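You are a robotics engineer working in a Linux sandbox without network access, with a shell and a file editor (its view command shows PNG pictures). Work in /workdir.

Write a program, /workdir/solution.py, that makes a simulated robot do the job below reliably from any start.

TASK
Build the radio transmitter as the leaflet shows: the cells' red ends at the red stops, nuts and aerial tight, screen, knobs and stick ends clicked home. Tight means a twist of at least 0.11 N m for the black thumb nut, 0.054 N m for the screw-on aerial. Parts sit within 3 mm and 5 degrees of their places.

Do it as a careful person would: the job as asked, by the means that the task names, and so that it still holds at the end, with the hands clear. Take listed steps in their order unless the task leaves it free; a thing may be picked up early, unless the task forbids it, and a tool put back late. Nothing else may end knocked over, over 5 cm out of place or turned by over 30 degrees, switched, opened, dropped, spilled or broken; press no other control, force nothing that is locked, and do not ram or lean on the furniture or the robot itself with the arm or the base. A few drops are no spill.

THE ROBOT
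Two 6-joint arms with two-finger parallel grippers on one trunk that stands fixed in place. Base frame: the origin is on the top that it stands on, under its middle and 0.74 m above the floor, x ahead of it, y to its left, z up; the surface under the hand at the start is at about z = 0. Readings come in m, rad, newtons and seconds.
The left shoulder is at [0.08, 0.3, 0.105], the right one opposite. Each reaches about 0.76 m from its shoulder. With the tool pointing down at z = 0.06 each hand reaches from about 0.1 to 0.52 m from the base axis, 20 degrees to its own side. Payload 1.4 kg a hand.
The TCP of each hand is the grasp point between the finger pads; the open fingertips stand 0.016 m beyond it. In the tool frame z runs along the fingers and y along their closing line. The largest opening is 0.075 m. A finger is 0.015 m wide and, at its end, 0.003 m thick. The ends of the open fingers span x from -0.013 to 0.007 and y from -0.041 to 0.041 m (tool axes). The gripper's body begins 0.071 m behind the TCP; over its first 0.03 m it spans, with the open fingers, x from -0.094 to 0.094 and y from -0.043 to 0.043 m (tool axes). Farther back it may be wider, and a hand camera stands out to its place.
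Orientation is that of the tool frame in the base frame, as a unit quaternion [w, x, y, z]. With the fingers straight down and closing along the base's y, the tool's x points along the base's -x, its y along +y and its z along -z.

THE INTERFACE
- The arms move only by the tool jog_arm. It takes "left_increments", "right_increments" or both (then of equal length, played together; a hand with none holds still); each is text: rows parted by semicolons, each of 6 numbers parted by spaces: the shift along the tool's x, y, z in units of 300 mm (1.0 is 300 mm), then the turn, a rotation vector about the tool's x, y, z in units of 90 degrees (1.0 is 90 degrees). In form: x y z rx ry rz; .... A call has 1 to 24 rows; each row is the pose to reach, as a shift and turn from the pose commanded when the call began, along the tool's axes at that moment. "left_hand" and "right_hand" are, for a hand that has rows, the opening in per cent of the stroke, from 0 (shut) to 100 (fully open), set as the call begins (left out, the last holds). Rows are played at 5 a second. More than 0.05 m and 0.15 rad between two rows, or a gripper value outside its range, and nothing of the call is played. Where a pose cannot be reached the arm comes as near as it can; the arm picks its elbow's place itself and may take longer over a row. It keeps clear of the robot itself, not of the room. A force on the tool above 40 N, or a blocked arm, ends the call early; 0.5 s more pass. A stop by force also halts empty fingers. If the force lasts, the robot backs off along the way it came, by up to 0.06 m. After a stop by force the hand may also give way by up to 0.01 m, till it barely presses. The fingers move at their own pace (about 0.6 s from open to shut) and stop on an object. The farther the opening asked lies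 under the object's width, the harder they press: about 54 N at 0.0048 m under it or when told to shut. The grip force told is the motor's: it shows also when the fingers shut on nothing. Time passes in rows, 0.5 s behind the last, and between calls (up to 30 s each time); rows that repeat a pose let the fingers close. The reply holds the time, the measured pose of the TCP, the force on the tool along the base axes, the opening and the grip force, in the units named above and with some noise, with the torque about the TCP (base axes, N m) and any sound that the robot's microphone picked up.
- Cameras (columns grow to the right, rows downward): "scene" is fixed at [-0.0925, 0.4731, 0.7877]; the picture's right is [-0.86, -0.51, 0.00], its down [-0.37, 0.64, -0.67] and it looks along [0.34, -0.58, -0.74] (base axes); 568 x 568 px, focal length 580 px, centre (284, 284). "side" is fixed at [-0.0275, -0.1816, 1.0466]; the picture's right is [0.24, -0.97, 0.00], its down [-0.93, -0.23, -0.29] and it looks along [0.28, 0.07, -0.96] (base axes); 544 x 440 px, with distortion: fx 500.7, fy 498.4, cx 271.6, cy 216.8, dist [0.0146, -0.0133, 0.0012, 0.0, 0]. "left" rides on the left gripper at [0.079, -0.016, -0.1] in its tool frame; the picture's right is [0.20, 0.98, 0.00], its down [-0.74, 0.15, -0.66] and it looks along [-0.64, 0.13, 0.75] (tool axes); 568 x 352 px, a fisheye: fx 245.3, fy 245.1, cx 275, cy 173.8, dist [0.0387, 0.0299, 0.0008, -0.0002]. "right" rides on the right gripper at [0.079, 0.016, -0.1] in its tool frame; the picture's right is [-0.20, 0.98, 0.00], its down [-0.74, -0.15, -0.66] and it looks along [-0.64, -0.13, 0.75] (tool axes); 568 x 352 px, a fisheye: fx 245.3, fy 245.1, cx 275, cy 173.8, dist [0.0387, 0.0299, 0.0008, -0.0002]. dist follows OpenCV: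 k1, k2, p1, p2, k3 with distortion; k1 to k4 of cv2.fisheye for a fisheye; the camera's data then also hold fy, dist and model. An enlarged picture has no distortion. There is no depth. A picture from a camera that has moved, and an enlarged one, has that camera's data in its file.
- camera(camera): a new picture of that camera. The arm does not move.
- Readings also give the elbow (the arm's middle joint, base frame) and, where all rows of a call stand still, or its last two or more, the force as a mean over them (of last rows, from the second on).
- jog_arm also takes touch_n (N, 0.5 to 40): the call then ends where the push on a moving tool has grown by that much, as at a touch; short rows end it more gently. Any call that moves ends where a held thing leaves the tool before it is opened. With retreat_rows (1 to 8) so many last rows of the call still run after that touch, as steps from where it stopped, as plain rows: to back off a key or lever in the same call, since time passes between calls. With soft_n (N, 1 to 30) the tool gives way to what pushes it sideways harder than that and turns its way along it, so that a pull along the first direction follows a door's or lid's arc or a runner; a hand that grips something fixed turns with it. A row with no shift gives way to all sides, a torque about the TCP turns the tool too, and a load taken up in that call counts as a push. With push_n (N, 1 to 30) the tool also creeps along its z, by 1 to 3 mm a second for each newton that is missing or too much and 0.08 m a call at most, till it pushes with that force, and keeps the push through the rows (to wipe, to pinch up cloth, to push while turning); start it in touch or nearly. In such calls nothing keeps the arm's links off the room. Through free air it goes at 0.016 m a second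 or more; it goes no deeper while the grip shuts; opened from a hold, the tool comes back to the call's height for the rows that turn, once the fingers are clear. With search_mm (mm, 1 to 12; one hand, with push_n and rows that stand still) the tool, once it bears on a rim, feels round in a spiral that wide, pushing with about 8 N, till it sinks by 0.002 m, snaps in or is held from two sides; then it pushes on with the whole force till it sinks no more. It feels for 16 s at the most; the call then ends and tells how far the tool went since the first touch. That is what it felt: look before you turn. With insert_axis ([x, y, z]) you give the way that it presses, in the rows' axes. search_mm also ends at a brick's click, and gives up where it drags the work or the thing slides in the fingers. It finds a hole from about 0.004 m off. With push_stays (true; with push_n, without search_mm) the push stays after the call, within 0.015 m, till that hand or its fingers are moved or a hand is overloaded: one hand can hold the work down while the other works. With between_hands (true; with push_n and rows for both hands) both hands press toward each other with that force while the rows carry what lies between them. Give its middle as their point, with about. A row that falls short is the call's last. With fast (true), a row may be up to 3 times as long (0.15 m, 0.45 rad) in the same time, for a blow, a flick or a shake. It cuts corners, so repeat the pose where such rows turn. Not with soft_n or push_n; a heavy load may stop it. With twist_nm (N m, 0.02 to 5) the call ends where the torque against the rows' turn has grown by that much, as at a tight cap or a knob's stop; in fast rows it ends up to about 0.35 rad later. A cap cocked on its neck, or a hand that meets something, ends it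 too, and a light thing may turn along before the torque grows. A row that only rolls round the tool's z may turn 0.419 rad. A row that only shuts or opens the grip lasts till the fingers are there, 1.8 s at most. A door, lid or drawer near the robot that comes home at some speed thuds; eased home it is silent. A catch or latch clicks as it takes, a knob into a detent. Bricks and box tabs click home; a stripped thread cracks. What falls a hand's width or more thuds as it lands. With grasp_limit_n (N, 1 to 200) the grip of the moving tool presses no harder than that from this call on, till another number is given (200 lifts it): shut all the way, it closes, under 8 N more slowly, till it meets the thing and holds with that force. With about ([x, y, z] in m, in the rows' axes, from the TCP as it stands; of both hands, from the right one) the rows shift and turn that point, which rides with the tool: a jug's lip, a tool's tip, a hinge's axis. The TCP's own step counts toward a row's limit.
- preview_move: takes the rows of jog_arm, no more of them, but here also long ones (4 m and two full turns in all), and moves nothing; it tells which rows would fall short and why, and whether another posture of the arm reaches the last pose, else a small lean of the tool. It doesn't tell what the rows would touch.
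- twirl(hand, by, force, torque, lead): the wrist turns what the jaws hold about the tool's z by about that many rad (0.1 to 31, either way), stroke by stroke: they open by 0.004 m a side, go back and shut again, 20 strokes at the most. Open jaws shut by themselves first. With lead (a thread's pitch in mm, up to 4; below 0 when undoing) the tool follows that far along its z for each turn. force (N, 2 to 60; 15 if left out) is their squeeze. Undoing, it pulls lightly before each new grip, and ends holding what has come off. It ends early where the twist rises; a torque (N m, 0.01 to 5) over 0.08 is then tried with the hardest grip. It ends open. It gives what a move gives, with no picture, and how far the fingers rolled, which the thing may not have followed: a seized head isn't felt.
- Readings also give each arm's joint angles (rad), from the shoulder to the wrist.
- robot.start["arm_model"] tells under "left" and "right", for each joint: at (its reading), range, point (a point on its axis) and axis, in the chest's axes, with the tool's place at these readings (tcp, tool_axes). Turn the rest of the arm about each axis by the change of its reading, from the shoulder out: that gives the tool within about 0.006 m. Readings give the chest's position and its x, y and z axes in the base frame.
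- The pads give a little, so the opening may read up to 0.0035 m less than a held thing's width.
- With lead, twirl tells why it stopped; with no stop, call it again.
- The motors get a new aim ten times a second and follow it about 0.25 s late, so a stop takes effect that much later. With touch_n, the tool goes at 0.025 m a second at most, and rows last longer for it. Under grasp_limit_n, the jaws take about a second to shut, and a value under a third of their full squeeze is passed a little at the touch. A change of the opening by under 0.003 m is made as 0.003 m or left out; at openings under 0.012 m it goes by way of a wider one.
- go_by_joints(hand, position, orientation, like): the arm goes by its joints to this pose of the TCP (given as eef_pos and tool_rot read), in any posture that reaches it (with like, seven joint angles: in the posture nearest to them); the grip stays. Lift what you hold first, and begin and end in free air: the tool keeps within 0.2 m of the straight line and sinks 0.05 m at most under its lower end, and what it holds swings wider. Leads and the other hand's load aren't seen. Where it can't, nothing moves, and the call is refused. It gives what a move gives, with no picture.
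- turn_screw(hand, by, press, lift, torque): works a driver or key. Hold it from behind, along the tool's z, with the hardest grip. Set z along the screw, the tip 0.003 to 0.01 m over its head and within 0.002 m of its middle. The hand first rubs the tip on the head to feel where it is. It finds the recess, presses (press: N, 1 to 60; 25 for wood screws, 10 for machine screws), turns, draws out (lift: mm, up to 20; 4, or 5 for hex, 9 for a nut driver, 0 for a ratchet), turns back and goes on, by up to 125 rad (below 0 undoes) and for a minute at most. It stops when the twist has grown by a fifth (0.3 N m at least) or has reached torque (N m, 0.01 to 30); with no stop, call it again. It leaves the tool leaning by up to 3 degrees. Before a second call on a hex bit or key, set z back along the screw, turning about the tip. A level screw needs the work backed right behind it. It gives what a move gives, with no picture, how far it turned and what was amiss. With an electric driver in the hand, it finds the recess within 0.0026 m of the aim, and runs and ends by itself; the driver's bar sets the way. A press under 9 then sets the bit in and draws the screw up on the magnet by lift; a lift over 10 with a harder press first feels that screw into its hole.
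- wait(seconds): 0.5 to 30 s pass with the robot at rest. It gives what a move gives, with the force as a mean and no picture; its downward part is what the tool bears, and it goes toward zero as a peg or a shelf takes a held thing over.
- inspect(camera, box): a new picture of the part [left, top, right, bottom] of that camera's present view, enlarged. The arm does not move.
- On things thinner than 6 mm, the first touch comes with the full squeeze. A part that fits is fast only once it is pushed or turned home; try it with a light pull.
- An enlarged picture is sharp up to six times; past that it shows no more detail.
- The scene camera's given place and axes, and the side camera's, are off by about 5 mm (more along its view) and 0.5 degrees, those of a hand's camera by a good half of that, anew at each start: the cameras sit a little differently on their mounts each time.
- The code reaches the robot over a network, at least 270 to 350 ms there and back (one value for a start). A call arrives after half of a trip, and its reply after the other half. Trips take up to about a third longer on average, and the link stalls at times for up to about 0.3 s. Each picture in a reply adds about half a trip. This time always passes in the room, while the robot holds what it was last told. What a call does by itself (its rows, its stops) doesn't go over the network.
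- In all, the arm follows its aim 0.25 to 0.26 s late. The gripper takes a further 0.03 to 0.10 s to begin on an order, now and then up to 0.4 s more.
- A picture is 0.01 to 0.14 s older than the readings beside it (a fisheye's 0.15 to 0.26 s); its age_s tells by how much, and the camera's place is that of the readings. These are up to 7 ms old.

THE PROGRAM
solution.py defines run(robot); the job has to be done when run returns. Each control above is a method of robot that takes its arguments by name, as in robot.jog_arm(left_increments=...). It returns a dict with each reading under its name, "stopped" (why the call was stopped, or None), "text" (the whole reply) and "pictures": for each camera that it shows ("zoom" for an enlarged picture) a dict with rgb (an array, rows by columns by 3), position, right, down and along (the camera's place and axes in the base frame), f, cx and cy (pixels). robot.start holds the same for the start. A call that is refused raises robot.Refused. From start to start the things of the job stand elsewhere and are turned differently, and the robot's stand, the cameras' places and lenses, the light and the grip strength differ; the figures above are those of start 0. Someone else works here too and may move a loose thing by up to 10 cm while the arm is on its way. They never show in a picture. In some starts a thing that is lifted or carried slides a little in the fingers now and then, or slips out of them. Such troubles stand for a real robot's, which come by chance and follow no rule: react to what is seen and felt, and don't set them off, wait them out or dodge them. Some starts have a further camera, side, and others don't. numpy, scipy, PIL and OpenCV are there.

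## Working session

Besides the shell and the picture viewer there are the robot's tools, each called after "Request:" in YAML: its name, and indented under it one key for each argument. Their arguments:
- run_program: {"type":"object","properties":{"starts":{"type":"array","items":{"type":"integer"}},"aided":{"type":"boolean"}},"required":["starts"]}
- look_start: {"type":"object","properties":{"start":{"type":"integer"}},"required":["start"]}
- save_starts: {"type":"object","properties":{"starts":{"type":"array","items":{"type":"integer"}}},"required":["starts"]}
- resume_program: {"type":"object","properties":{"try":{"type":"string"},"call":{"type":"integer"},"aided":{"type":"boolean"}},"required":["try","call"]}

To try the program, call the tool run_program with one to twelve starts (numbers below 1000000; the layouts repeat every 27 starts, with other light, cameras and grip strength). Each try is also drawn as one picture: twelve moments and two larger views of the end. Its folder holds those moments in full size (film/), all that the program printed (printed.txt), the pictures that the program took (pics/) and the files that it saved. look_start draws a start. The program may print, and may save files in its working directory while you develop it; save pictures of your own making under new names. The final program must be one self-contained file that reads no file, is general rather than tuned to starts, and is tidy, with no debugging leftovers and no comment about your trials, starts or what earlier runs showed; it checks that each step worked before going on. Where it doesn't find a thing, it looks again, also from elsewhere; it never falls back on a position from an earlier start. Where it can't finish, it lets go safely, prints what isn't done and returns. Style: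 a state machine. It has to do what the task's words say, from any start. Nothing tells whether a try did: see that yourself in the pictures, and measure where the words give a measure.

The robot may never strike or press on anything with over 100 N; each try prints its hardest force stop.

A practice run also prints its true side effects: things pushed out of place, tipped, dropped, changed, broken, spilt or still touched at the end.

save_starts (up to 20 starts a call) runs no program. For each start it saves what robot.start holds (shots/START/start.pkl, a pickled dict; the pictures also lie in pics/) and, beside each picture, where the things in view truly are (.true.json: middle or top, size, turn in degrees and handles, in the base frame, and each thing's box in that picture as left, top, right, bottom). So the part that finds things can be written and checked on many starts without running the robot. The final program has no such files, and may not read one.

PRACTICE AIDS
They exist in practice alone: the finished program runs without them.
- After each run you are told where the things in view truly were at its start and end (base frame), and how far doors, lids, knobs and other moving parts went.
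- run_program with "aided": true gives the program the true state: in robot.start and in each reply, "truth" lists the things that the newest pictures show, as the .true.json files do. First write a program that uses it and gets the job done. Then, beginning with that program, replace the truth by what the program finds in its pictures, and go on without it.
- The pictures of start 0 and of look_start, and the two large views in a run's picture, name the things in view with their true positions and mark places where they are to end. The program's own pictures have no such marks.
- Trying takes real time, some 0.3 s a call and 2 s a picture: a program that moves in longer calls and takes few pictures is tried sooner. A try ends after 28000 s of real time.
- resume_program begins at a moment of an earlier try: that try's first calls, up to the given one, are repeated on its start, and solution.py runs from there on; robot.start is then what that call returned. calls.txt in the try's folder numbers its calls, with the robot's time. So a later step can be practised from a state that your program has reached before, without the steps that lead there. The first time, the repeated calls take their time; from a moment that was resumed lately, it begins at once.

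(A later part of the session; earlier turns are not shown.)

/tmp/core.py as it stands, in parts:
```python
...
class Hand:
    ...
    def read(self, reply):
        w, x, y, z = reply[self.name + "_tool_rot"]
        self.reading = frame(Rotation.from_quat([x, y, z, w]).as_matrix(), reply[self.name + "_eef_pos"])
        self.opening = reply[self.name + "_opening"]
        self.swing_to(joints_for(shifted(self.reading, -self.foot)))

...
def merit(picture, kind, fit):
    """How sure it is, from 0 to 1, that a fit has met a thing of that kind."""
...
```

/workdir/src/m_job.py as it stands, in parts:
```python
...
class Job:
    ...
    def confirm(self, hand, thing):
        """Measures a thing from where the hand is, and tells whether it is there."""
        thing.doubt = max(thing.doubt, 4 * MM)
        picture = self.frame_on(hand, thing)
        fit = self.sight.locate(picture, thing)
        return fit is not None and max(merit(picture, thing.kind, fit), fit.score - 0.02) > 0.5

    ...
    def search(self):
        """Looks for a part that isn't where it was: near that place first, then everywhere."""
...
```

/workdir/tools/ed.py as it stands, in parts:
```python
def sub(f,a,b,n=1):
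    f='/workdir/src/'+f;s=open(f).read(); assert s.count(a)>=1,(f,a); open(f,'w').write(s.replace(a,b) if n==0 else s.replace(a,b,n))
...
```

View /workdir/runs/024_start167/film.png

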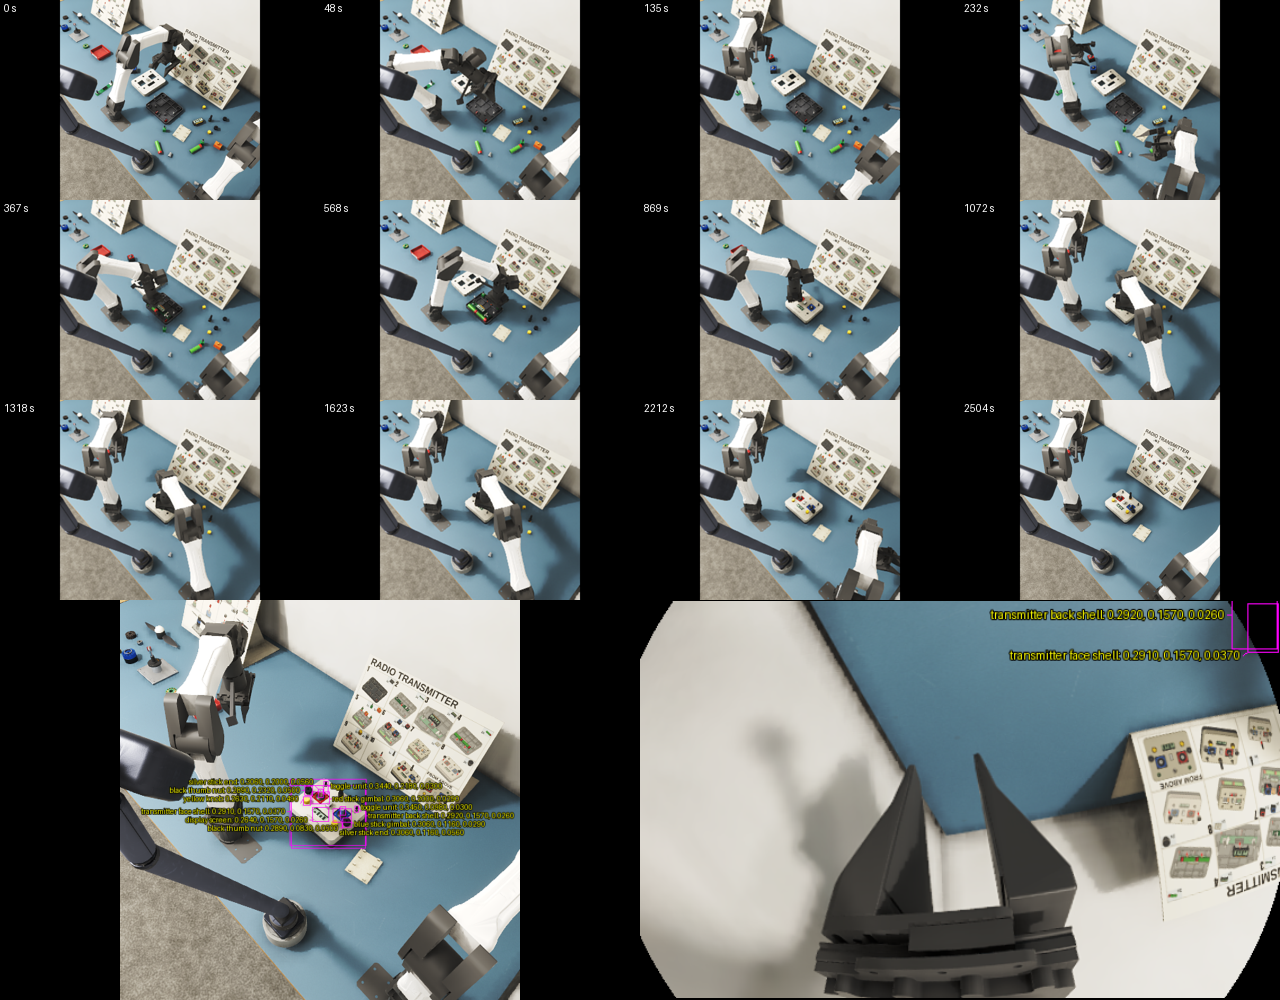

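```bash
cd /workdir; tail -c 2500 runs/024_start167/printed.txt; echo; tail -3 runs/024_start167/calls.txt | cut -c1-200; cat src/z_dev.py | head -120
```

```text
1372 2499.4 s jog_arm
1373 2499.8 s inspect
1374 2503.6 s jog_arm


# ================================================================ development only
import os, resource, pickle, time, traceback
SC = np.array([1e3, 1e3, 1e3, 57.3, 57.3, 57.3])
np.set_printoptions(precision=2, suppress=True, linewidth=200)
DEV = dict(n=0, t0=time.time(), log=open('log.txt', 'w'), job=None, calls=0, pics=[])
def note(*a):
    j = DEV['job']
    print('%4d %6.1f' % (DEV['calls'], j.body.reply['time_s'] if j else 0), *[round(x, 3) if isinstance(x, float) else x for x in a], file=DEV['log'], flush=True)
def _wrap(owner, name):
    def deco(f):
        old = owner[name] if isinstance(owner, dict) else getattr(owner, name)
        new = lambda *a, **k: f(old, *a, **k)
        new.__name__ = name
        owner.__setitem__(name, new) if isinstance(owner, dict) else setattr(owner, name, new)
    return deco
@_wrap(Body, 'call')
def _(old, self, control, **k):
    DEV['calls'] += 1
    try: r = old(self, control, **k)
    except Exception as e:
        note('REFUSED', control, str(e)[:200]); raise
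    h = k.get('hand') or ('left' if 'left_increments' in k else 'right')
    extra = {a: b for a, b in k.items() if 'increments' not in a}
    if r['stopped'] or 'out of reach' in r['text'] or 'heard' in r['text'] or extra.get(h + '_hand') == 0 and 'twist_nm' not in extra:
        txt = ' | '.join(l for l in r['text'].split('\n') if not l.startswith(('left', 'right', 'chest', 'time_s', 'truth', 'stops so far')))
        note('  ', control, h, extra, 'F', r[h + '_force'], 'T', r[h + '_torque'][2], 'op', r[h + '_opening'], r[h + '_grip_force'], 'STOP' if r['stopped'] else '', txt[:420])
    return r
@_wrap(Hand, 'glide')
def _(old, self, pose, *a, **k):
    d = gap(pose, self.pose); r = old(self, pose, *a, **k); note('   glide', (d * SC)[:3], 'left', gap(pose, self.pose) * SC); return r
@_wrap(Hand, 'take_aim')
def _(old, self):
    if self.aim is None: note('   take_aim', self.name, 'sag', np.degrees(self.sag))
    return old(self)
@_wrap(Hand, 'travel')
def _(old, self, way, *a, **k):
    r = old(self, way, *a, **k); note('   travel', self.name, len(way), 'q', self.joints, 'left', gap(self.arm.links(way[-1], self.play)[6, 0], self.pose) * SC); return r
def _flush():
    p = DEV.get('pic')
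    if p is not None:
        os.makedirs('fits', exist_ok=True)
        im = (255 * (p.rgb / 255.) ** .75).astype(np.uint8); rec = []
        for (shape, fit), col in zip(p.drawn.values(), ((0, 255, 0), (255, 0, 255), (255, 255, 0), (0, 255, 255)) * 20):
            rec.append((shape.name, fit.pose, fit.score, fit.picture_pose))
            if hasattr(fit, 'outline'):
                keep = p.pose; p.pose = fit.picture_pose
                for u, v in np.clip(np.rint(fit.outline.drawn(fit.pose)[0]), 0, p.size - 1).astype(int): im[v, u] = col
                p.pose = keep
        cv2.imwrite('fits/%03d.jpg' % p.number, im[..., ::-1], [1, 92])
        pickle.dump(dict(data=p.data, hand=p.hand.name, joints=p.joints, play=p.play, pose=p.pose, tool=p.tool, opening=p.opening, fits=rec, state=p.state, truth=p.truth, mount=p.hand.arm.mount, errors=p.hand.arm.errors), open('fits/%03d.pkl' % p.number, 'wb'))
    DEV['pic'] = None
@_wrap(Picture, '__init__')
def _(old, self, data):
    old(self, data); self.data = data; self.drawn = {}
@_wrap(Hand, 'picture')
def _(old, self, *a, **k):
    _flush(); DEV['calls'] += 1; DEV['n'] += 1
    p = DEV['pic'] = old(self, *a, **k); p.number = DEV['n']; p.opening = self.opening; p.state = DEV.get('state'); p.truth = DEV.get('truth'); return p
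@_wrap(Body, 'overview')
def _(old, self, *a):
    DEV['calls'] += 1; return old(self, *a)
@_wrap(Fit, '__init__')
def _(old, self, picture, shape, *a, **k):
    old(self, picture, shape, *a, **k); self.picture_pose = picture.pose
    if id(shape) not in picture.drawn or picture.drawn[id(shape)][1].score < self.score: picture.drawn[id(shape)] = shape, self
Shape.name = '?'
for _k in list(globals().values()):
    if isinstance(_k, Kind): _k.shape.name = _k.name
@_wrap(globals(), 'trim_camera')
def _(old, hand):
    m = hand.arm.mount; r = old(hand); note('trim', hand.name, DEV['pic'].drawn[id(FINGER_RIMS)][1].score, gap(hand.arm.mount, m) * SC); return r
@_wrap(Sight, 'locate')
def _(old, self, picture, thing, *a, **k):
    b = thing.pose; r = old(self, picture, thing, *a, **k); f = picture.drawn[id(thing.shape)][1]; r_ = r; r = bool(r)
    note(' pic', picture.number, 'locate', thing.kind.name, r, f.score, f.count, 'moved', gap(thing.pose, b) * SC, 'z %.1f tilt %.2f' % (thing.pose[2, 3] * 1e3, np.degrees(np.arccos(min(thing.pose[2, 2], 1))))); return r_
@_wrap(Sight, 'weigh_load')
def _(old, self, picture, *a, **k):
    h = picture.hand; b = h.anchor; r = old(self, picture, *a, **k)
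    note(' pic', picture.number, 'load', h.load.kind.name, r, picture.drawn[id(h.load.shape)][1].score, 'off', gap(h.in_hand, b) * SC, 'SLID' if h.anchor is not b else ''); return r
@_wrap(Planner, 'transfer')
def _(old, self, thing, goals, *a, **k):
    t = time.process_time(); r = old(self, thing, goals, *a, **k)
    note('plan', thing.kind.name, thing.middle, len(goals), '%.1fs' % (time.process_time() - t), r[0] and [(s.hand.name, s.grip.lean, 'rough' * s.grip.rough, round(s.grip.width * 1e3), round(s.opening * 1e3), round(float(s.cost), 2), s.part[:3, 3]) for s in r]); return r
@_wrap(globals(), 'find')
def _(old, pictures, kind, known, chart, sway, least, *a):
    t = time.process_time(); r = old(pictures, kind, known, chart, sway, .5, *a)
    note('find', kind.name, len(pictures), '%.1fs' % (time.process_time() - t), *['%.2f %s z%.1f' % (w, x.middle[:2].round(3).tolist(), x.pose[2, 2]) for w, x in r[:4]]); return [x for x in r if x[0] > least]
@_wrap(globals(), 'merit')
def _(old, *a):
    r = old(*a)
    if DEV['state'][0] == 'approach': note('merit', r)
    return r
@_wrap(Job, 'sweep')
def _(old, self, *a):
    r = old(self, *a); c = self.chart; note('sweep', [p.number for p in r], 'wall', float(c.wall))
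    cv2.imwrite('chart%03d.png' % DEV['n'], np.dstack([c.puzzling * 255, c.bare * 90, np.clip(c.room[::4, ::4] * 900, 0, 255)]).astype(np.uint8)[::-1, ::-1]); return r
class _Robot:
    def __init__(s, r): s.r = r
    def __getattr__(s, n):
        f = getattr(s.r, n)
        if n not in ('camera', 'inspect'): return f
        def g(**k):
            r = f(**k); DEV['truth'] = r.get('truth'); return r
        return g
for _n in 'wake calibrate survey search recover track choose reconsider approach grasp reroute put_aside set_down carry align retry insert push start_thread run_down tighten check withdraw'.split():
    def _state(old, self, _n=_n):
        DEV['job'] = self
        if _n == 'wake' and 'first' in DEV: return DEV['first'](self)
        DEV['state'] = _n, self.steps[0].kind.name if self.steps else ''
        note('==', *DEV['state'], 'pat %.2f real %.0f cpu %.0f mem %d' % (self.patience, time.time() - DEV['t0'], time.process_time(), resource.getrusage(0).ru_maxrss / 1e3), *(['h %.1f' % (self.height * 1e3)] if _n in ('push', 'start_thread', 'check', 'retry') else []))
        if _n == 'choose': _checkpoint(self)
        if DEV.get('stop', lambda j, s: 0)(self, _n) or os.path.exists('/workdir/stop.txt') or time.time() - DEV['t0'] > DEV.get('limit', 6000): return None
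        return DEV.get(_n, old)(self)
    _wrap(Job, _n)(_state)
@_wrap(Hand, 'press')
def _(old, self, force, *a):
    r = old(self, force, *a)
    if force: note('   press', force, gap(self.pose, DEV['job'].over_seat(0)) * SC)
```

```bash
cd /workdir; python - <<'E'
import glob,re
rows=[]
for f in sorted(glob.glob('runs/02[014]_start*/log.txt')):
    L=open(f).read().split('\n')
    for i,l in enumerate(L):
        if ' merit ' in l:
            m=float(l.split()[-1]); p=L[i-1]
            g=re.search(r'locate (.*) (True|False) ([\d.]+) (\d+)',p)
            if g: rows.append((float(g[3]),m,int(g[4]),g[1],f[5:17],l.split()[0]))
rows.sort()
print(len(rows))
for r in rows[:22]: print(r)
E
```

```text
455
(0.44, 0.547, 73, 'stick end', '024_start173', '705')
(0.47, 0.565, 238, 'stick end', '024_start168', '699')
(0.471, 0.562, 237, 'stick end', '024_start176', '909')
(0.507, 0.607, 238, 'stick end', '020_start111', '749')
(0.512, 0.593, 237, 'stick end', '020_start111', '820')
(0.518, 0.598, 236, 'stick end', '024_start178', '809')
(0.52, 0.599, 237, 'stick end', '024_start169', '871')
(0.521, 0.599, 230, 'stick end', '024_start167', '1181')
(0.525, 0.595, 236, 'stick end', '024_start174', '934')
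(0.529, 0.401, 267, 'cell', '024_start176', '197')
(0.531, 0.602, 229, 'stick end', '024_start173', '753')
(0.532, 0.597, 231, 'stick end', '024_start174', '879')
(0.532, 0.602, 235, 'stick end', '021_start116', '745')
(0.532, 0.604, 231, 'stick end', '024_start169', '783')
(0.534, 0.605, 228, 'stick end', '021_start118', '755')
(0.536, 0.611, 228, 'stick end', '024_start176', '856')
(0.536, 0.614, 229, 'stick end', '024_start181', '851')
(0.54, 0.612, 229, 'stick end', '024_start168', '783')
(0.54, 0.613, 229, 'stick end', '020_start110', '773')
(0.54, 0.615, 226, 'stick end', '024_start173', '835')
(0.541, 0.608, 229, 'stick end', '020_start110', '718')
(0.542, 0.618, 230, 'stick end', '024_start181', '933')
```

```bash
cd /workdir; python - <<'E'
import glob,re,collections
rows=collections.defaultdict(list)
for f in sorted(glob.glob('runs/02[014]_start*/log.txt')):
    L=open(f).read().split('\n')
    for i,l in enumerate(L):
        if ' merit ' in l:
            m=float(l.split()[-1]); p=L[i-1]
            g=re.search(r'locate (.*) (True|False) ([\d.]+) (\d+)',p)
            if g: rows[g[1]].append((int(g[4]),float(g[3]),m))
for k,v in rows.items(): print(k,len(v),sorted(v)[:3],max(v)[0], 'minscore',min(x[1] for x in v))
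E
cat src/d_vision.py | sed -n 75,161p
```

```text
board 28 [(661, 0.786, 0.771), (664, 0.752, 0.798), (697, 0.776, 0.782)] 700 minscore 0.65
screen 20 [(700, 0.729, 0.819), (700, 0.733, 0.776), (700, 0.754, 0.821)] 700 minscore 0.729
cell 54 [(247, 0.96, 0.976), (248, 0.94, 0.905), (267, 0.529, 0.401)] 336 minscore 0.529
toggle 41 [(456, 0.795, 0.827), (457, 0.729, 0.775), (457, 0.745, 0.783)] 469 minscore 0.692
module 23 [(512, 0.624, 0.732), (618, 0.88, 0.926), (623, 0.859, 0.909)] 700 minscore 0.614
red gimbal 20 [(700, 0.743, 0.753), (700, 0.801, 0.858), (700, 0.805, 0.801)] 700 minscore 0.743
blue gimbal 17 [(700, 0.789, 0.775), (700, 0.817, 0.8), (700, 0.819, 0.776)] 700 minscore 0.789
face shell 17 [(700, 0.743, 0.795), (700, 0.745, 0.791), (700, 0.785, 0.827)] 700 minscore 0.743
thumb nut 45 [(284, 0.686, 0.753), (284, 0.694, 0.757), (285, 0.691, 0.744)] 316 minscore 0.678
knob 39 [(429, 0.718, 0.819), (432, 0.786, 0.859), (445, 0.695, 0.774)] 455 minscore 0.63
stick end 100 [(73, 0.44, 0.547), (226, 0.54, 0.615), (227, 0.567, 0.644)] 344 minscore 0.44
aerial 51 [(244, 0.615, 0.723), (306, 0.685, 0.77), (306, 0.716, 0.786)] 360 minscore 0.573
        shown = shown[picture.holds(picture.project(carry(pose, shape.points[shown])), 4)]
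        for solids, place in screens:
            local = inverse(place)
            shown = shown[~hidden(solids, carry(local @ pose, shape.points[shown]), carry(local, eye))]
        sight = unit(carry(inverse(pose), eye) - shape.points[shown])
        shown = shown[np.abs((sight * shape.tangents[shown]).sum(1)) < 0.96]
        if len(shown) > most:
            shown = shown[np.linspace(0, len(shown) - 1, most).astype(int)]
        self.numbers, self.points, self.tangents = shown, shape.points[shown], shape.tangents[shown]

    def drawn(self, pose):
        """The pixels of the points and the normals of their edges."""
        pixels = self.picture.project(carry(pose, self.points))
        along = unit(self.picture.project(carry(pose, self.points + self.tangents * 0.2 * MM)) - pixels)
        return pixels, along[:, ::-1] * [1, -1]

    def rates(self, pose, normals):
        """How far each point moves across its edge, in pixels, for a step of the pose."""
        places = carry(pose, self.points)
        pixels = self.picture.project(places)
        slopes = np.stack([((self.picture.project(places + axis * 1e-5) - pixels) * normals).sum(1) / 1e-5
                           for axis in np.eye(3)], 1)
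        return np.c_[slopes, np.cross(places - pose[:3, 3], slopes)]

    def steps(self, pixels, normals, reach):
        """The places and strengths of the steps of tone that lie across each edge point."""
        across = np.arange(-reach - 2, reach + 3)
        along = normals[:, ::-1] * [1, -1]
        grid = (pixels[:, None, None] + np.array([-1.5, 0, 1.5])[:, None, None] * along[:, None, None]
                + across[:, None] * normals[:, None, None])
        profile = self.picture.sample(self.picture.tones, grid).mean(1)
        slope = np.sqrt(((profile[:, 2:] - profile[:, :-2]) ** 2).mean(2)) / 2
        before, here, after = slope[:, :-2], slope[:, 1:-1], slope[:, 2:]
        peak = (here >= before) & (here > after) & (here > 0.008)
        places = across[2:-2] + 0.5 * (before - after) / np.minimum(before - 2 * here + after, -1e-9)
        return np.where(peak, places, 1e3), np.where(peak, here, 0)


class Fit:
    """A pose fitted to the edges in one picture, with the share of edge points met and what they tell."""

    def __init__(self, picture, shape, pose, spread, screens=(), reaches=(8, 4, 2)):
        self.picture, self.pose, self.score, self.count = picture, pose, 0.0, 0
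        self.weight = np.zeros((6, 6))
        prior = np.diag(np.asarray(spread, float) ** -2) if np.ndim(spread) == 1 else np.linalg.inv(spread)
        for reach in reaches:
            outline = Outline(picture, shape, self.pose, screens)
            self.count = len(outline.points)
            if self.count < 12:
                self.score = 0.0
                return
            pixels, normals = outline.drawn(self.pose)
            rates = outline.rates(self.pose, normals)
            places, strengths = outline.steps(pixels, normals, reach + 1)
            worth = np.sqrt(np.minimum(strengths / 0.05, 1))
            behind, step = gap(self.pose, pose), np.zeros(6)
            for width in np.geomspace(reach * 0.6, max(reach * 0.25, 0.7), 6):
                misses = places - (rates @ step)[:, None]
                pull = worth * np.exp(-0.5 * (misses / width) ** 2)
                weights = pull.sum(1)
                aims = (pull * places).sum(1) / np.maximum(weights, 1e-9)
                weights = np.minimum(weights, 1) / (width ** 2 * max(6.0, self.count / 25))
                self.weight = rates.T @ (rates * weights[:, None])
                step = np.linalg.solve(self.weight + prior, rates.T @ (weights * aims) - prior @ behind)
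            self.pose = nudged(self.pose, step)
        misses = places - (rates @ step)[:, None]
        self.met = (worth * np.exp(-0.5 * (misses / 1.2) ** 2)).max(1)
        self.score, self.outline = float(self.met.mean()), outline


def slide(picture, shape, pose, reach, screens=()):
    """The pose shifted across the view, by up to reach pixels, to where its edges meet most contrast."""
    outline = Outline(picture, shape, pose, screens, most=300)
    if len(outline.points) < 12:
        return pose, 0.0
    pixels, normals = outline.drawn(pose)
    total = np.zeros((2 * reach + 1, 2 * reach + 1), np.float32)
    bins = np.rint(np.arctan2(normals[:, 1], normals[:, 0]) / np.pi * 8).astype(int) % 8
    for (u, v), number in zip(np.rint(pixels).astype(int), bins):
        left, top = max(u - reach, 0), max(v - reach, 0)
        patch = picture.contrast[number][top:v + reach + 1, left:u + reach + 1]
        total[top - v + reach:, left - u + reach:][:patch.shape[0], :patch.shape[1]] += patch
    row, column = np.unravel_index(total.argmax(), total.shape)
    eye, middle = picture.pose[:3, 3], carry(pose, outline.points.mean(0))
    moved = eye + picture.rays(picture.project(middle) + [column - reach, row - reach]) * norm(middle - eye)
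    return shifted(pose, moved - middle), float(total.max()) / 255 / len(pixels)
```

```bash
cd /workdir; PYTHONPATH=tools python - <<'E'
from ed import *
sub('m_job.py',"return fit is not None and max(merit(picture, thing.kind, fit), fit.score - 0.02) > 0.5","return fit is not None and fit.count > 120 and max(merit(picture, thing.kind, fit), fit.score - 0.02) > 0.5")
E
bash tools/build.sh src/z_dev.py; tail -2 /tmp/mon.txt
```

```text
2662 solution.py
03:14:01 3624 0.10
03:15:01 3624 0.85
```

Request:
run_program:
  starts: [189,190,208,206,207,209,210,211,212,213,214,215]
  aided: true

```text
start 189: the program ran to its end; ended at 1968 s after 1047 calls; force stops 2, the hardest at 59 N; side effects: none; picture: runs/025_start189/film.png
truly, at the start (base frame, m): transmitter back shell middle [0.172, 0.077, 0.026], turned -153.0 degrees; transmitter face shell middle [0.392, 0.077, 0.019], turned 92.0 degrees; main board middle [0.469, 0.205, 0.019], turned 176.0 degrees; radio module middle [0.347, -0.427, 0.023], turned 154.0 degrees; red stick gimbal middle [0.364, -0.088, 0.025], turned 10.0 degrees; toggle unit middle [0.17, -0.354, 0.026], turned 164.0 degrees; green round cell middle [0.152, -0.281, 0.009], turned 106.0 degrees; blue stick gimbal middle [0.249, 0.284, 0.025], turned -97.0 degrees; toggle unit middle [0.464, -0.289, 0.026], turned -157.0 degrees; green round cell middle [0.298, -0.179, 0.013], turned -95.0 degrees; display screen middle [0.35, -0.168, 0.01], turned -84.0 degrees; black thumb nut middle [0.323, -0.307, 0.009], turned -97.0 degrees; silver stick end middle [0.238, -0.37, 0.007], turned 10.0 degrees; yellow knob middle [0.468, -0.126, 0.008], turned 91.0 degrees; black thumb nut middle [0.26, -0.414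, 0.009], turned -72.0 degrees; silver stick end middle [0.172, -0.527, 0.007], turned -44.0 degrees
truly, at the end (base frame, m): transmitter back shell middle [0.172, 0.076, 0.026], turned -153.0 degrees; transmitter face shell middle [0.171, 0.076, 0.037], turned -153.0 degrees; main board middle [0.159, 0.101, 0.033], turned -153.0 degrees; radio module middle [0.195, 0.031, 0.027], turned -155.0 degrees; red stick gimbal middle [0.215, 0.083, 0.029], turned 27.0 degrees; toggle unit middle [0.248, 0.057, 0.03], turned 27.0 degrees; green round cell middle [0.115, 0.11, 0.02], turned -153.0 degrees; blue stick gimbal middle [0.141, 0.046, 0.029], turned -153.0 degrees; toggle unit middle [0.142, 0.003, 0.03], turned 27.0 degrees; green round cell middle [0.179, 0.142, 0.02], turned -153.0 degrees; display screen middle [0.159, 0.101, 0.026], turned -153.0 degrees; black thumb nut middle [0.237, 0.112, 0.05], turned -119.0 degrees; silver stick end middle [0.215, 0.083, 0.056], turned 42.0 degrees; yellow knob middle [0.11, 0.077, 0.049], turned 158.0 degrees; black thumb nut middle [0.104, 0.045, 0.05], turned 59.0 degrees; silver stick end middle [0.141, 0.046, 0.056], turned 17.0 degrees

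start 190: the program ran to its end; ended at 1739 s after 916 calls; force stops 0; side effects: none; picture: runs/025_start190/film.png
truly, at the start (base frame, m): transmitter back shell middle [0.291, 0.053, 0.026], turned -90.0 degrees; transmitter face shell middle [0.416, 0.235, 0.019], turned 3.0 degrees; main board middle [0.131, 0.159, 0.019], turned 18.0 degrees; radio module middle [0.489, -0.257, 0.023], turned -103.0 degrees; red stick gimbal middle [0.473, 0.081, 0.025], turned 80.0 degrees; toggle unit middle [0.161, 0.013, 0.026], turned -42.0 degrees; green round cell middle [0.145, -0.141, 0.012], turned -11.0 degrees; blue stick gimbal middle [0.28, 0.305, 0.025], turned 121.0 degrees; toggle unit middle [0.437, -0.019, 0.026], turned -22.0 degrees; green round cell middle [0.294, -0.129, 0.009], turned 110.0 degrees; display screen middle [0.37, -0.114, 0.01], turned 134.0 degrees; black thumb nut middle [0.426, -0.177, 0.009], turned -102.0 degrees; silver stick end middle [0.119, -0.233, 0.007], turned -80.0 degrees; yellow knob middle [0.485, -0.11, 0.008], turned -98.0 degrees; black thumb nut middle [0.337, -0.232, 0.009], turned -11.0 degrees; silver stick end middle [0.311, -0.326, 0.007], turned -44.0 degrees
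truly, at the end (base frame, m): transmitter back shell middle [0.293, 0.052, 0.026], turned -89.0 degrees; transmitter face shell middle [0.292, 0.052, 0.037], turned -89.0 degrees; main board middle [0.265, 0.052, 0.033], turned -89.0 degrees; radio module middle [0.344, 0.053, 0.027], turned -89.0 degrees; red stick gimbal middle [0.306, 0.094, 0.029], turned 91.0 degrees; toggle unit middle [0.344, 0.113, 0.03], turned 1.0 degrees; green round cell middle [0.238, 0.017, 0.02], turned -89.0 degrees; blue stick gimbal middle [0.308, 0.01, 0.029], turned 91.0 degrees; toggle unit middle [0.346, -0.007, 0.03], turned -89.0 degrees; green round cell middle [0.237, 0.087, 0.02], turned -89.0 degrees; display screen middle [0.265, 0.052, 0.026], turned -89.0 degrees; black thumb nut middle [0.289, 0.127, 0.05], turned -75.0 degrees; silver stick end middle [0.306, 0.094, 0.056], turned 2.0 degrees; yellow knob middle [0.266, -0.002, 0.049], turned -85.0 degrees; black thumb nut middle [0.291, -0.022, 0.05], turned -89.0 degrees; silver stick end middle [0.308, 0.01, 0.056], turned -160.0 degrees

start 208: the program ran to its end; ended at 1883 s after 1001 calls; force stops 0; side effects: none; picture: runs/025_start208/film.png
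truly, at the start (base frame, m): transmitter back shell middle [0.337, 0.176, 0.026], turned -175.0 degrees; transmitter face shell middle [0.344, 0.383, 0.019], turned 111.0 degrees; main board middle [0.353, 0.589, 0.019], turned 0.0 degrees; radio module middle [0.108, 0.027, 0.023], turned -21.0 degrees; red stick gimbal middle [0.2, 0.372, 0.025], turned -15.0 degrees; toggle unit middle [0.419, -0.15, 0.026], turned 178.0 degrees; green round cell middle [0.242, 0.022, 0.009], turned -102.0 degrees; blue stick gimbal middle [0.207, 0.303, 0.025], turned 96.0 degrees; toggle unit middle [0.359, -0.189, 0.026], turned 175.0 degrees; green round cell middle [0.18, 0.126, 0.013], turned -59.0 degrees; display screen middle [0.325, 0.0, 0.01], turned 63.0 degrees; black thumb nut middle [0.411, -0.108, 0.009], turned -73.0 degrees; silver stick end middle [0.274, -0.102, 0.007], turned -71.0 degrees; yellow knob middle [0.458, 0.003, 0.008], turned 144.0 degrees; black thumb nut middle [0.29, -0.174, 0.009], turned 9.0 degrees; silver stick end middle [0.151, -0.295, 0.007], turned 172.0 degrees
truly, at the end (base frame, m): transmitter back shell middle [0.337, 0.177, 0.026], turned -174.0 degrees; transmitter face shell middle [0.337, 0.177, 0.037], turned -174.0 degrees; main board middle [0.333, 0.204, 0.033], turned -173.0 degrees; radio module middle [0.342, 0.126, 0.027], turned 5.0 degrees; red stick gimbal middle [0.38, 0.167, 0.029], turned -83.0 degrees; toggle unit middle [0.402, 0.131, 0.03], turned 96.0 degrees; green round cell middle [0.295, 0.227, 0.02], turned -174.0 degrees; blue stick gimbal middle [0.296, 0.157, 0.029], turned 96.0 degrees; toggle unit middle [0.283, 0.118, 0.03], turned -83.0 degrees; green round cell middle [0.366, 0.235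, 0.02], turned -174.0 degrees; display screen middle [0.333, 0.204, 0.026], turned -174.0 degrees; black thumb nut middle [0.41, 0.188, 0.05], turned -164.0 degrees; silver stick end middle [0.38, 0.167, 0.056], turned -174.0 degrees; yellow knob middle [0.279, 0.198, 0.049], turned -109.0 degrees; black thumb nut middle [0.262, 0.171, 0.05], turned 52.0 degrees; silver stick end middle [0.296, 0.157, 0.056], turned 83.0 degrees

start 206: the program ran to its end; ended at 1750 s after 1001 calls; force stops 0; side effects: none; picture: runs/025_start206/film.png
truly, at the start (base frame, m): transmitter back shell middle [0.343, -0.238, 0.026], turned -164.0 degrees; transmitter face shell middle [0.429, -0.041, 0.019], turned -95.0 degrees; main board middle [0.1, -0.119, 0.019], turned -53.0 degrees; radio module middle [0.417, -0.585, 0.023], turned 41.0 degrees; red stick gimbal middle [0.222, 0.165, 0.025], turned -109.0 degrees; toggle unit middle [0.262, -0.521, 0.026], turned 160.0 degrees; green round cell middle [0.144, -0.305, 0.013], turned -102.0 degrees; blue stick gimbal middle [0.28, 0.038, 0.025], turned 141.0 degrees; toggle unit middle [0.184, -0.549, 0.026], turned -70.0 degrees; green round cell middle [0.191, -0.315, 0.013], turned -102.0 degrees; display screen middle [0.279, -0.389, 0.01], turned -71.0 degrees; black thumb nut middle [0.355, -0.458, 0.009], turned -19.0 degrees; silver stick end middle [0.159, -0.654, 0.007], turned 69.0 degrees; yellow knob middle [0.483, -0.28, 0.008], turned -94.0 degrees; black thumb nut middle [0.398, -0.482, 0.009], turned -75.0 degrees; silver stick end middle [0.206, -0.754, 0.007], turned -136.0 degrees
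truly, at the end (base frame, m): transmitter back shell middle [0.343, -0.238, 0.026], turned -164.0 degrees; transmitter face shell middle [0.343, -0.238, 0.037], turned -164.0 degrees; main board middle [0.336, -0.211, 0.033], turned -165.0 degrees; radio module middle [0.357, -0.288, 0.027], turned 14.0 degrees; red stick gimbal middle [0.387, -0.24, 0.029], turned -164.0 degrees; toggle unit middle [0.415, -0.272, 0.03], turned -164.0 degrees; blue stick gimbal middle [0.306, -0.263, 0.029], turned 106.0 degrees; toggle unit middle [0.3, -0.305, 0.03], turned 16.0 degrees; green round cell middle [0.362, -0.176, 0.02], turned -165.0 degrees; display screen middle [0.336, -0.211, 0.026], turned -165.0 degrees; black thumb nut middle [0.414, -0.215, 0.05], turned -99.0 degrees; silver stick end middle [0.387, -0.24, 0.056], turned 74.0 degrees; yellow knob middle [0.388, -0.197, 0.049], turned -35.0 degrees; black thumb nut middle [0.271, -0.256, 0.05], turned 9.0 degrees; silver stick end middle [0.306, -0.263, 0.056], turned -104.0 degrees; yellow knob middle [0.284, -0.225, 0.049], turned 166.0 degrees

start 207: the program ran to its end; ended at 1716 s after 893 calls; force stops 0; side effects: none; picture: runs/025_start207/film.png
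truly, at the start (base frame, m): transmitter back shell middle [0.185, -0.029, 0.026], turned 132.0 degrees; transmitter face shell middle [0.39, 0.112, 0.019], turned -92.0 degrees; main board middle [0.248, 0.167, 0.019], turned 103.0 degrees; radio module middle [0.41, -0.034, 0.023], turned 143.0 degrees; red stick gimbal middle [0.317, 0.339, 0.025], turned -96.0 degrees; toggle unit middle [0.393, -0.229, 0.026], turned 164.0 degrees; green round cell middle [0.123, -0.191, 0.009], turned 94.0 degrees; blue stick gimbal middle [0.14, 0.21, 0.025], turned -157.0 degrees; toggle unit middle [0.11, -0.438, 0.026], turned 155.0 degrees; green round cell middle [0.275, -0.272, 0.013], turned -79.0 degrees; display screen middle [0.431, -0.15, 0.01], turned -93.0 degrees; black thumb nut middle [0.398, -0.365, 0.009], turned 171.0 degrees; silver stick end middle [0.33, -0.364, 0.007], turned -100.0 degrees; yellow knob middle [0.476, -0.067, 0.008], turned 142.0 degrees; black thumb nut middle [0.369, -0.445, 0.009], turned 49.0 degrees; silver stick end middle [0.22, -0.38, 0.011], turned -109.0 degrees
truly, at the end (base frame, m): transmitter back shell middle [0.186, -0.031, 0.026], turned 133.0 degrees; transmitter face shell middle [0.186, -0.03, 0.037], turned 133.0 degrees; main board middle [0.206, -0.011, 0.033], turned 133.0 degrees; radio module middle [0.149, -0.066, 0.027], turned 132.0 degrees; red stick gimbal middle [0.205, -0.071, 0.029], turned 133.0 degrees; toggle unit middle [0.189, -0.11, 0.03], turned -137.0 degrees; green round cell middle [0.25, -0.018, 0.02], turned 133.0 degrees; blue stick gimbal middle [0.148, -0.01, 0.029], turned 43.0 degrees; toggle unit middle [0.107, -0.022, 0.03], turned -137.0 degrees; green round cell middle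 [0.201, 0.033, 0.02], turned 133.0 degrees; display screen middle [0.206, -0.011, 0.026], turned 133.0 degrees; black thumb nut middle [0.239, -0.083, 0.05], turned -161.0 degrees; silver stick end middle [0.148, -0.01, 0.056], turned -29.0 degrees; yellow knob middle [0.243, -0.05, 0.049], turned -86.0 degrees; black thumb nut middle [0.137, 0.026, 0.05], turned 171.0 degrees; silver stick end middle [0.205, -0.071, 0.056], turned -55.0 degrees

start 209: the program ran to its end; ended at 1135 s after 702 calls; force stops 0; side effects: none; picture: runs/025_start209/film.png
truly, at the start (base frame, m): transmitter back shell middle [0.369, -0.134, 0.026], turned -24.0 degrees; transmitter face shell middle [0.356, 0.084, 0.019], turned -93.0 degrees; main board middle [0.258, 0.233, 0.019], turned 21.0 degrees; radio module middle [0.317, -0.547, 0.023], turned 2.0 degrees; red stick gimbal middle [0.147, 0.05, 0.025], turned -172.0 degrees; toggle unit middle [0.56, -0.422, 0.026], turned 6.0 degrees; green round cell middle [0.158, -0.27, 0.009], turned 120.0 degrees; blue stick gimbal middle [0.2, -0.162, 0.025], turned 18.0 degrees; toggle unit middle [0.164, -0.483, 0.026], turned 105.0 degrees; green round cell middle [0.291, -0.354, 0.013], turned 72.0 degrees; display screen middle [0.362, -0.356, 0.01], turned -169.0 degrees; black thumb nut middle [0.498, -0.399, 0.009], turned 117.0 degrees; silver stick end middle [0.378, -0.44, 0.007], turned -121.0 degrees; yellow knob middle [0.455, -0.3, 0.008], turned 154.0 degrees; black thumb nut middle [0.287, -0.448, 0.009], turned 118.0 degrees; silver stick end middle [0.241, -0.551, 0.007], turned -131.0 degrees
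truly, at the end (base frame, m): transmitter back shell middle [0.369, -0.134, 0.026], turned -24.0 degrees; transmitter face shell middle [0.369, -0.134, 0.038], turned -24.0 degrees; main board middle [0.358, -0.16, 0.033], turned -24.0 degrees; radio module middle [0.39, -0.087, 0.027], turned -24.0 degrees; red stick gimbal middle [0.336, -0.104, 0.029], turned -114.0 degrees; toggle unit middle [0.335, -0.062, 0.03], turned 66.0 degrees; green round cell middle [0.379, -0.199, 0.02], turned -24.0 degrees; blue stick gimbal middle [0.413, -0.138, 0.029], turned 66.0 degrees; toggle unit middle [0.445, -0.11, 0.03], turned 156.0 degrees; green round cell middle [0.314, -0.17, 0.02], turned -24.0 degrees; display screen middle [0.358, -0.16, 0.026], turned -23.0 degrees; black thumb nut middle [0.498, -0.399, 0.009], turned 117.0 degrees; silver stick end middle [0.378, -0.44, 0.007], turned -121.0 degrees; yellow knob middle [0.455, -0.3, 0.008], turned 154.0 degrees; black thumb nut middle [0.287, -0.448, 0.009], turned 118.0 degrees; silver stick end middle [0.241, -0.551, 0.007], turned -131.0 degrees
Not done: face shell, thumb nut, thumb nut, knob, knob, stick end, stick end, aerial - the face shell is nowhere to be seen

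start 210: the program ran to its end; ended at 1746 s after 943 calls; force stops 0; side effects: none; picture: runs/025_start210/film.png
truly, at the start (base frame, m): transmitter back shell middle [0.291, 0.153, 0.026], turned -90.0 degrees; transmitter face shell middle [0.365, 0.415, 0.019], turned -104.0 degrees; main board middle [0.135, 0.493, 0.019], turned 155.0 degrees; radio module middle [0.57, -0.115, 0.023], turned 24.0 degrees; red stick gimbal middle [0.173, 0.224, 0.025], turned -114.0 degrees; toggle unit middle [0.153, -0.257, 0.026], turned 170.0 degrees; green round cell middle [0.039, 0.089, 0.009], turned -20.0 degrees; blue stick gimbal middle [0.448, 0.164, 0.025], turned -163.0 degrees; toggle unit middle [0.348, 0.03, 0.026], turned -12.0 degrees; green round cell middle [0.151, 0.178, 0.009], turned -160.0 degrees; display screen middle [0.331, -0.037, 0.01], turned -157.0 degrees; black thumb nut middle [0.184, -0.08, 0.009], turned -95.0 degrees; silver stick end middle [0.067, -0.035, 0.007], turned -147.0 degrees; yellow knob middle [0.421, -0.027, 0.008], turned -143.0 degrees; black thumb nut middle [0.234, -0.049, 0.009], turned -49.0 degrees; silver stick end middle [0.328, -0.095, 0.007], turned 19.0 degrees
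truly, at the end (base frame, m): transmitter back shell middle [0.29, 0.152, 0.026], turned -89.0 degrees; transmitter face shell middle [0.289, 0.152, 0.037], turned -89.0 degrees; main board middle [0.261, 0.152, 0.033], turned -89.0 degrees; radio module middle [0.341, 0.153, 0.027], turned 89.0 degrees; red stick gimbal middle [0.304, 0.195, 0.029], turned 1.0 degrees; toggle unit middle [0.343, 0.093, 0.03], turned 91.0 degrees; green round cell middle [0.235, 0.116, 0.02], turned -89.0 degrees; blue stick gimbal middle [0.304, 0.111, 0.029], turned 91.0 degrees; toggle unit middle [0.34, 0.213, 0.03], turned 1.0 degrees; green round cell middle [0.234, 0.187, 0.02], turned -89.0 degrees; display screen middle [0.261, 0.152, 0.026], turned -89.0 degrees; black thumb nut middle [0.288, 0.078, 0.05], turned 162.0 degrees; silver stick end middle [0.304, 0.111, 0.056], turned 19.0 degrees; yellow knob middle [0.262, 0.098, 0.049], turned 27.0 degrees; black thumb nut middle [0.286, 0.227, 0.05], turned -101.0 degrees; silver stick end middle [0.304, 0.195, 0.056], turned 45.0 degrees

start 211: the program ran to its end; ended at 2027 s after 1125 calls; force stops 0; side effects: none; picture: runs/025_start211/film.png
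truly, at the start (base frame, m): transmitter back shell middle [0.308, 0.159, 0.026], turned 20.0 degrees; transmitter face shell middle [0.42, 0.47, 0.019], turned -116.0 degrees; main board middle [0.18, 0.516, 0.019], turned 69.0 degrees; radio module middle [0.407, 0.022, 0.023], turned -31.0 degrees; red stick gimbal middle [0.116, 0.081, 0.025], turned -134.0 degrees; toggle unit middle [0.531, -0.149, 0.026], turned -158.0 degrees; green round cell middle [0.236, 0.011, 0.009], turned 118.0 degrees; blue stick gimbal middle [0.291, 0.302, 0.025], turned 65.0 degrees; toggle unit middle [0.304, -0.013, 0.026], turned 23.0 degrees; green round cell middle [0.199, -0.105, 0.013], turned -119.0 degrees; display screen middle [0.321, -0.067, 0.01], turned -25.0 degrees; black thumb nut middle [0.403, -0.042, 0.009], turned -102.0 degrees; silver stick end middle [0.036, -0.112, 0.007], turned 81.0 degrees; yellow knob middle [0.452, -0.101, 0.008], turned 36.0 degrees; black thumb nut middle [0.31, -0.179, 0.009], turned 51.0 degrees; silver stick end middle [0.022, -0.194, 0.007], turned -149.0 degrees
truly, at the end (base frame, m): transmitter back shell middle [0.308, 0.159, 0.026], turned 20.0 degrees; transmitter face shell middle [0.308, 0.158, 0.037], turned 20.0 degrees; main board middle [0.318, 0.133, 0.033], turned 21.0 degrees; radio module middle [0.29, 0.207, 0.027], turned -161.0 degrees; red stick gimbal middle [0.264, 0.157, 0.029], turned -70.0 degrees; toggle unit middle [0.346, 0.228, 0.03], turned 20.0 degrees; green round cell middle [0.294, 0.095, 0.02], turned 21.0 degrees; blue stick gimbal middle [0.342, 0.186, 0.029], turned 110.0 degrees; toggle unit middle [0.234, 0.187, 0.03], turned 111.0 degrees; green round cell middle [0.36, 0.119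, 0.02], turned 20.0 degrees; display screen middle [0.318, 0.133, 0.026], turned 21.0 degrees; black thumb nut middle [0.239, 0.13, 0.05], turned 36.0 degrees; silver stick end middle [0.264, 0.157, 0.056], turned -35.0 degrees; yellow knob middle [0.368, 0.152, 0.049], turned 140.0 degrees; black thumb nut middle [0.379, 0.182, 0.05], turned 160.0 degrees; silver stick end middle [0.342, 0.186, 0.056], turned 90.0 degrees

start 212: the program ran to its end; ended at 1776 s after 1027 calls; force stops 0; side effects: none; picture: runs/025_start212/film.png
truly, at the start (base frame, m): transmitter back shell middle [0.291, -0.147, 0.026], turned -90.0 degrees; transmitter face shell middle [0.419, 0.135, 0.019], turned -109.0 degrees; main board middle [0.147, 0.177, 0.019], turned -169.0 degrees; radio module middle [0.464, -0.246, 0.023], turned 75.0 degrees; red stick gimbal middle [0.101, 0.032, 0.025], turned -140.0 degrees; toggle unit middle [0.445, -0.158, 0.026], turned 106.0 degrees; green round cell middle [0.141, -0.311, 0.013], turned -101.0 degrees; blue stick gimbal middle [0.195, 0.017, 0.025], turned 58.0 degrees; toggle unit middle [0.444, -0.574, 0.026], turned -100.0 degrees; green round cell middle [0.188, -0.32, 0.013], turned -101.0 degrees; display screen middle [0.281, -0.314, 0.01], turned 151.0 degrees; black thumb nut middle [0.259, -0.415, 0.009], turned -17.0 degrees; silver stick end middle [0.262, -0.481, 0.007], turned 68.0 degrees; yellow knob middle [0.446, -0.115, 0.008], turned 163.0 degrees; black thumb nut middle [0.311, -0.492, 0.009], turned -82.0 degrees; silver stick end middle [0.175, -0.482, 0.007], turned -151.0 degrees
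truly, at the end (base frame, m): transmitter back shell middle [0.29, -0.148, 0.026], turned -90.0 degrees; transmitter face shell middle [0.289, -0.147, 0.037], turned -90.0 degrees; main board middle [0.262, -0.148, 0.033], turned -90.0 degrees; radio module middle [0.341, -0.148, 0.027], turned 88.0 degrees; red stick gimbal middle [0.304, -0.106, 0.029], turned 180.0 degrees; toggle unit middle [0.342, -0.088, 0.03], turned 90.0 degrees; green round cell middle [0.235, -0.183, 0.02], turned -90.0 degrees; blue stick gimbal middle [0.303, -0.19, 0.029], turned 0.0 degrees; toggle unit middle [0.342, -0.207, 0.03], turned -90.0 degrees; green round cell middle [0.235, -0.112, 0.02], turned -90.0 degrees; display screen middle [0.262, -0.148, 0.026], turned -90.0 degrees; black thumb nut middle [0.287, -0.073, 0.05], turned 6.0 degrees; silver stick end middle [0.304, -0.106, 0.056], turned -61.0 degrees; yellow knob middle [0.262, -0.094, 0.049], turned -64.0 degrees; black thumb nut middle [0.287, -0.222, 0.05], turned -59.0 degrees; silver stick end middle [0.303, -0.19, 0.056], turned -23.0 degrees

start 213: the program ran to its end; ended at 1740 s after 909 calls; force stops 0; side effects: none; picture: runs/025_start213/film.png
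truly, at the start (base frame, m): transmitter back shell middle [0.226, 0.129, 0.026], turned 164.0 degrees; transmitter face shell middle [0.434, 0.59, 0.019], turned -11.0 degrees; main board middle [0.22, 0.429, 0.019], turned -170.0 degrees; radio module middle [0.291, -0.257, 0.023], turned -81.0 degrees; red stick gimbal middle [0.278, 0.325, 0.025], turned -79.0 degrees; toggle unit middle [0.343, 0.25, 0.026], turned -24.0 degrees; green round cell middle [0.069, 0.093, 0.009], turned 151.0 degrees; blue stick gimbal middle [0.182, 0.298, 0.025], turned 131.0 degrees; toggle unit middle [0.175, 0.01, 0.026], turned 151.0 degrees; green round cell middle [0.259, -0.1, 0.009], turned -3.0 degrees; display screen middle [0.363, -0.033, 0.01], turned -102.0 degrees; black thumb nut middle [0.475, -0.064, 0.009], turned -73.0 degrees; silver stick end middle [0.219, -0.165, 0.007], turned -81.0 degrees; yellow knob middle [0.403, 0.114, 0.008], turned -155.0 degrees; black thumb nut middle [0.415, -0.026, 0.009], turned -169.0 degrees; silver stick end middle [0.221, -0.206, 0.007], turned 128.0 degrees
truly, at the end (base frame, m): transmitter back shell middle [0.225, 0.129, 0.026], turned 166.0 degrees; transmitter face shell middle [0.226, 0.13, 0.037], turned 166.0 degrees; main board middle [0.231, 0.156, 0.033], turned 165.0 degrees; radio module middle [0.212, 0.08, 0.027], turned -16.0 degrees; red stick gimbal middle [0.263, 0.105, 0.029], turned 166.0 degrees; toggle unit middle [0.154, 0.093, 0.03], turned -14.0 degrees; green round cell middle [0.272, 0.174, 0.02], turned 166.0 degrees; blue stick gimbal middle [0.181, 0.125, 0.029], turned 76.0 degrees; toggle unit middle [0.27, 0.064, 0.03], turned 166.0 degrees; green round cell middle [0.204,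 0.191, 0.02], turned 166.0 degrees; display screen middle [0.231, 0.156, 0.026], turned 165.0 degrees; black thumb nut middle [0.153, 0.15, 0.05], turned -22.0 degrees; silver stick end middle [0.263, 0.105, 0.056], turned 50.0 degrees; yellow knob middle [0.283, 0.143, 0.049], turned -91.0 degrees; black thumb nut middle [0.298, 0.114, 0.05], turned -118.0 degrees; silver stick end middle [0.181, 0.125, 0.056], turned -21.0 degrees

start 214: the program ran to its end; ended at 1871 s after 1066 calls; force stops 0; side effects: none; picture: runs/025_start214/film.png
truly, at the start (base frame, m): transmitter back shell middle [0.257, -0.135, 0.026], turned 107.0 degrees; transmitter face shell middle [0.429, 0.068, 0.019], turned -90.0 degrees; main board middle [0.455, 0.228, 0.019], turned -24.0 degrees; radio module middle [0.421, -0.136, 0.023], turned -78.0 degrees; red stick gimbal middle [0.257, 0.048, 0.025], turned -166.0 degrees; toggle unit middle [0.353, -0.462, 0.026], turned -23.0 degrees; green round cell middle [0.185, -0.32, 0.013], turned -88.0 degrees; blue stick gimbal middle [0.283, 0.213, 0.025], turned 113.0 degrees; toggle unit middle [0.122, -0.568, 0.026], turned 44.0 degrees; green round cell middle [0.27, -0.295, 0.011], turned 40.0 degrees; display screen middle [0.41, -0.264, 0.01], turned -92.0 degrees; black thumb nut middle [0.403, -0.349, 0.009], turned 58.0 degrees; silver stick end middle [0.325, -0.581, 0.007], turned -135.0 degrees; yellow knob middle [0.467, -0.215, 0.008], turned -7.0 degrees; black thumb nut middle [0.294, -0.412, 0.009], turned -178.0 degrees; silver stick end middle [0.317, -0.625, 0.007], turned 55.0 degrees
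truly, at the end (base frame, m): transmitter back shell middle [0.258, -0.137, 0.026], turned 107.0 degrees; transmitter face shell middle [0.259, -0.136, 0.037], turned 107.0 degrees; main board middle [0.285, -0.129, 0.033], turned 107.0 degrees; radio module middle [0.209, -0.152, 0.027], turned 106.0 degrees; red stick gimbal middle [0.257, -0.18, 0.029], turned -73.0 degrees; toggle unit middle [0.227, -0.209, 0.03], turned 107.0 degrees; green round cell middle [0.3, -0.086, 0.02], turned 107.0 degrees; blue stick gimbal middle [0.232, -0.101, 0.029], turned -73.0 degrees; toggle unit middle [0.191, -0.094, 0.03], turned 108.0 degrees; green round cell middle [0.321, -0.153, 0.02], turned 107.0 degrees; display screen middle [0.285, -0.129, 0.026], turned 107.0 degrees; black thumb nut middle [0.283, -0.207, 0.05], turned 56.0 degrees; silver stick end middle [0.257, -0.18, 0.056], turned -40.0 degrees; yellow knob middle [0.301, -0.18, 0.049], turned -81.0 degrees; black thumb nut middle [0.239, -0.065, 0.05], turned -137.0 degrees; silver stick end middle [0.232, -0.101, 0.056], turned -4.0 degrees

start 215: the program ran to its end; ended at 3212 s after 1807 calls; force stops 0; side effects: none; picture: runs/025_start215/film.png
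truly, at the start (base frame, m): transmitter back shell middle [0.209, 0.127, 0.026], turned 93.0 degrees; transmitter face shell middle [0.402, 0.285, 0.019], turned -112.0 degrees; main board middle [0.193, 0.389, 0.019], turned -112.0 degrees; radio module middle [0.154, -0.172, 0.023], turned 177.0 degrees; red stick gimbal middle [0.242, 0.275, 0.025], turned -173.0 degrees; toggle unit middle [0.289, -0.109, 0.026], turned 36.0 degrees; green round cell middle [0.257, -0.023, 0.013], turned -81.0 degrees; blue stick gimbal middle [0.367, 0.45, 0.025], turned -130.0 degrees; toggle unit middle [0.174, -0.039, 0.026], turned 136.0 degrees; green round cell middle [0.304, -0.015, 0.013], turned -81.0 degrees; display screen middle [0.447, 0.084, 0.01], turned -113.0 degrees; black thumb nut middle [0.397, -0.157, 0.009], turned -37.0 degrees; silver stick end middle [0.11, -0.116, 0.007], turned 3.0 degrees; yellow knob middle [0.483, -0.075, 0.008], turned -6.0 degrees; black thumb nut middle [0.481, -0.234, 0.009], turned -166.0 degrees; silver stick end middle [0.155, -0.258, 0.011], turned -123.0 degrees
truly, at the end (base frame, m): transmitter back shell middle [0.207, 0.128, 0.026], turned 94.0 degrees; transmitter face shell middle [0.207, 0.129, 0.037], turned 94.0 degrees; main board middle [0.235, 0.131, 0.033], turned 95.0 degrees; radio module middle [0.155, 0.125, 0.027], turned -86.0 degrees; red stick gimbal middle [0.196, 0.086, 0.029], turned 94.0 degrees; toggle unit middle [0.151, 0.185, 0.03], turned 94.0 degrees; green round cell middle [0.265, 0.097, 0.02], turned 94.0 degrees; blue stick gimbal middle [0.19, 0.17, 0.029], turned 94.0 degrees; toggle unit middle [0.16, 0.064, 0.03], turned -176.0 degrees; green round cell middle [0.259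, 0.167, 0.02], turned 94.0 degrees; display screen middle [0.235, 0.131, 0.026], turned 95.0 degrees; black thumb nut middle [0.215, 0.054, 0.05], turned 120.0 degrees; silver stick end middle [0.196, 0.086, 0.056], turned -35.0 degrees; yellow knob middle [0.239, 0.077, 0.049], turned 110.0 degrees; black thumb nut middle [0.204, 0.203, 0.05], turned -45.0 degrees; silver stick end middle [0.19, 0.17, 0.056], turned -28.0 degrees
Not done: aerial - the aerial is nowhere to be seen
```

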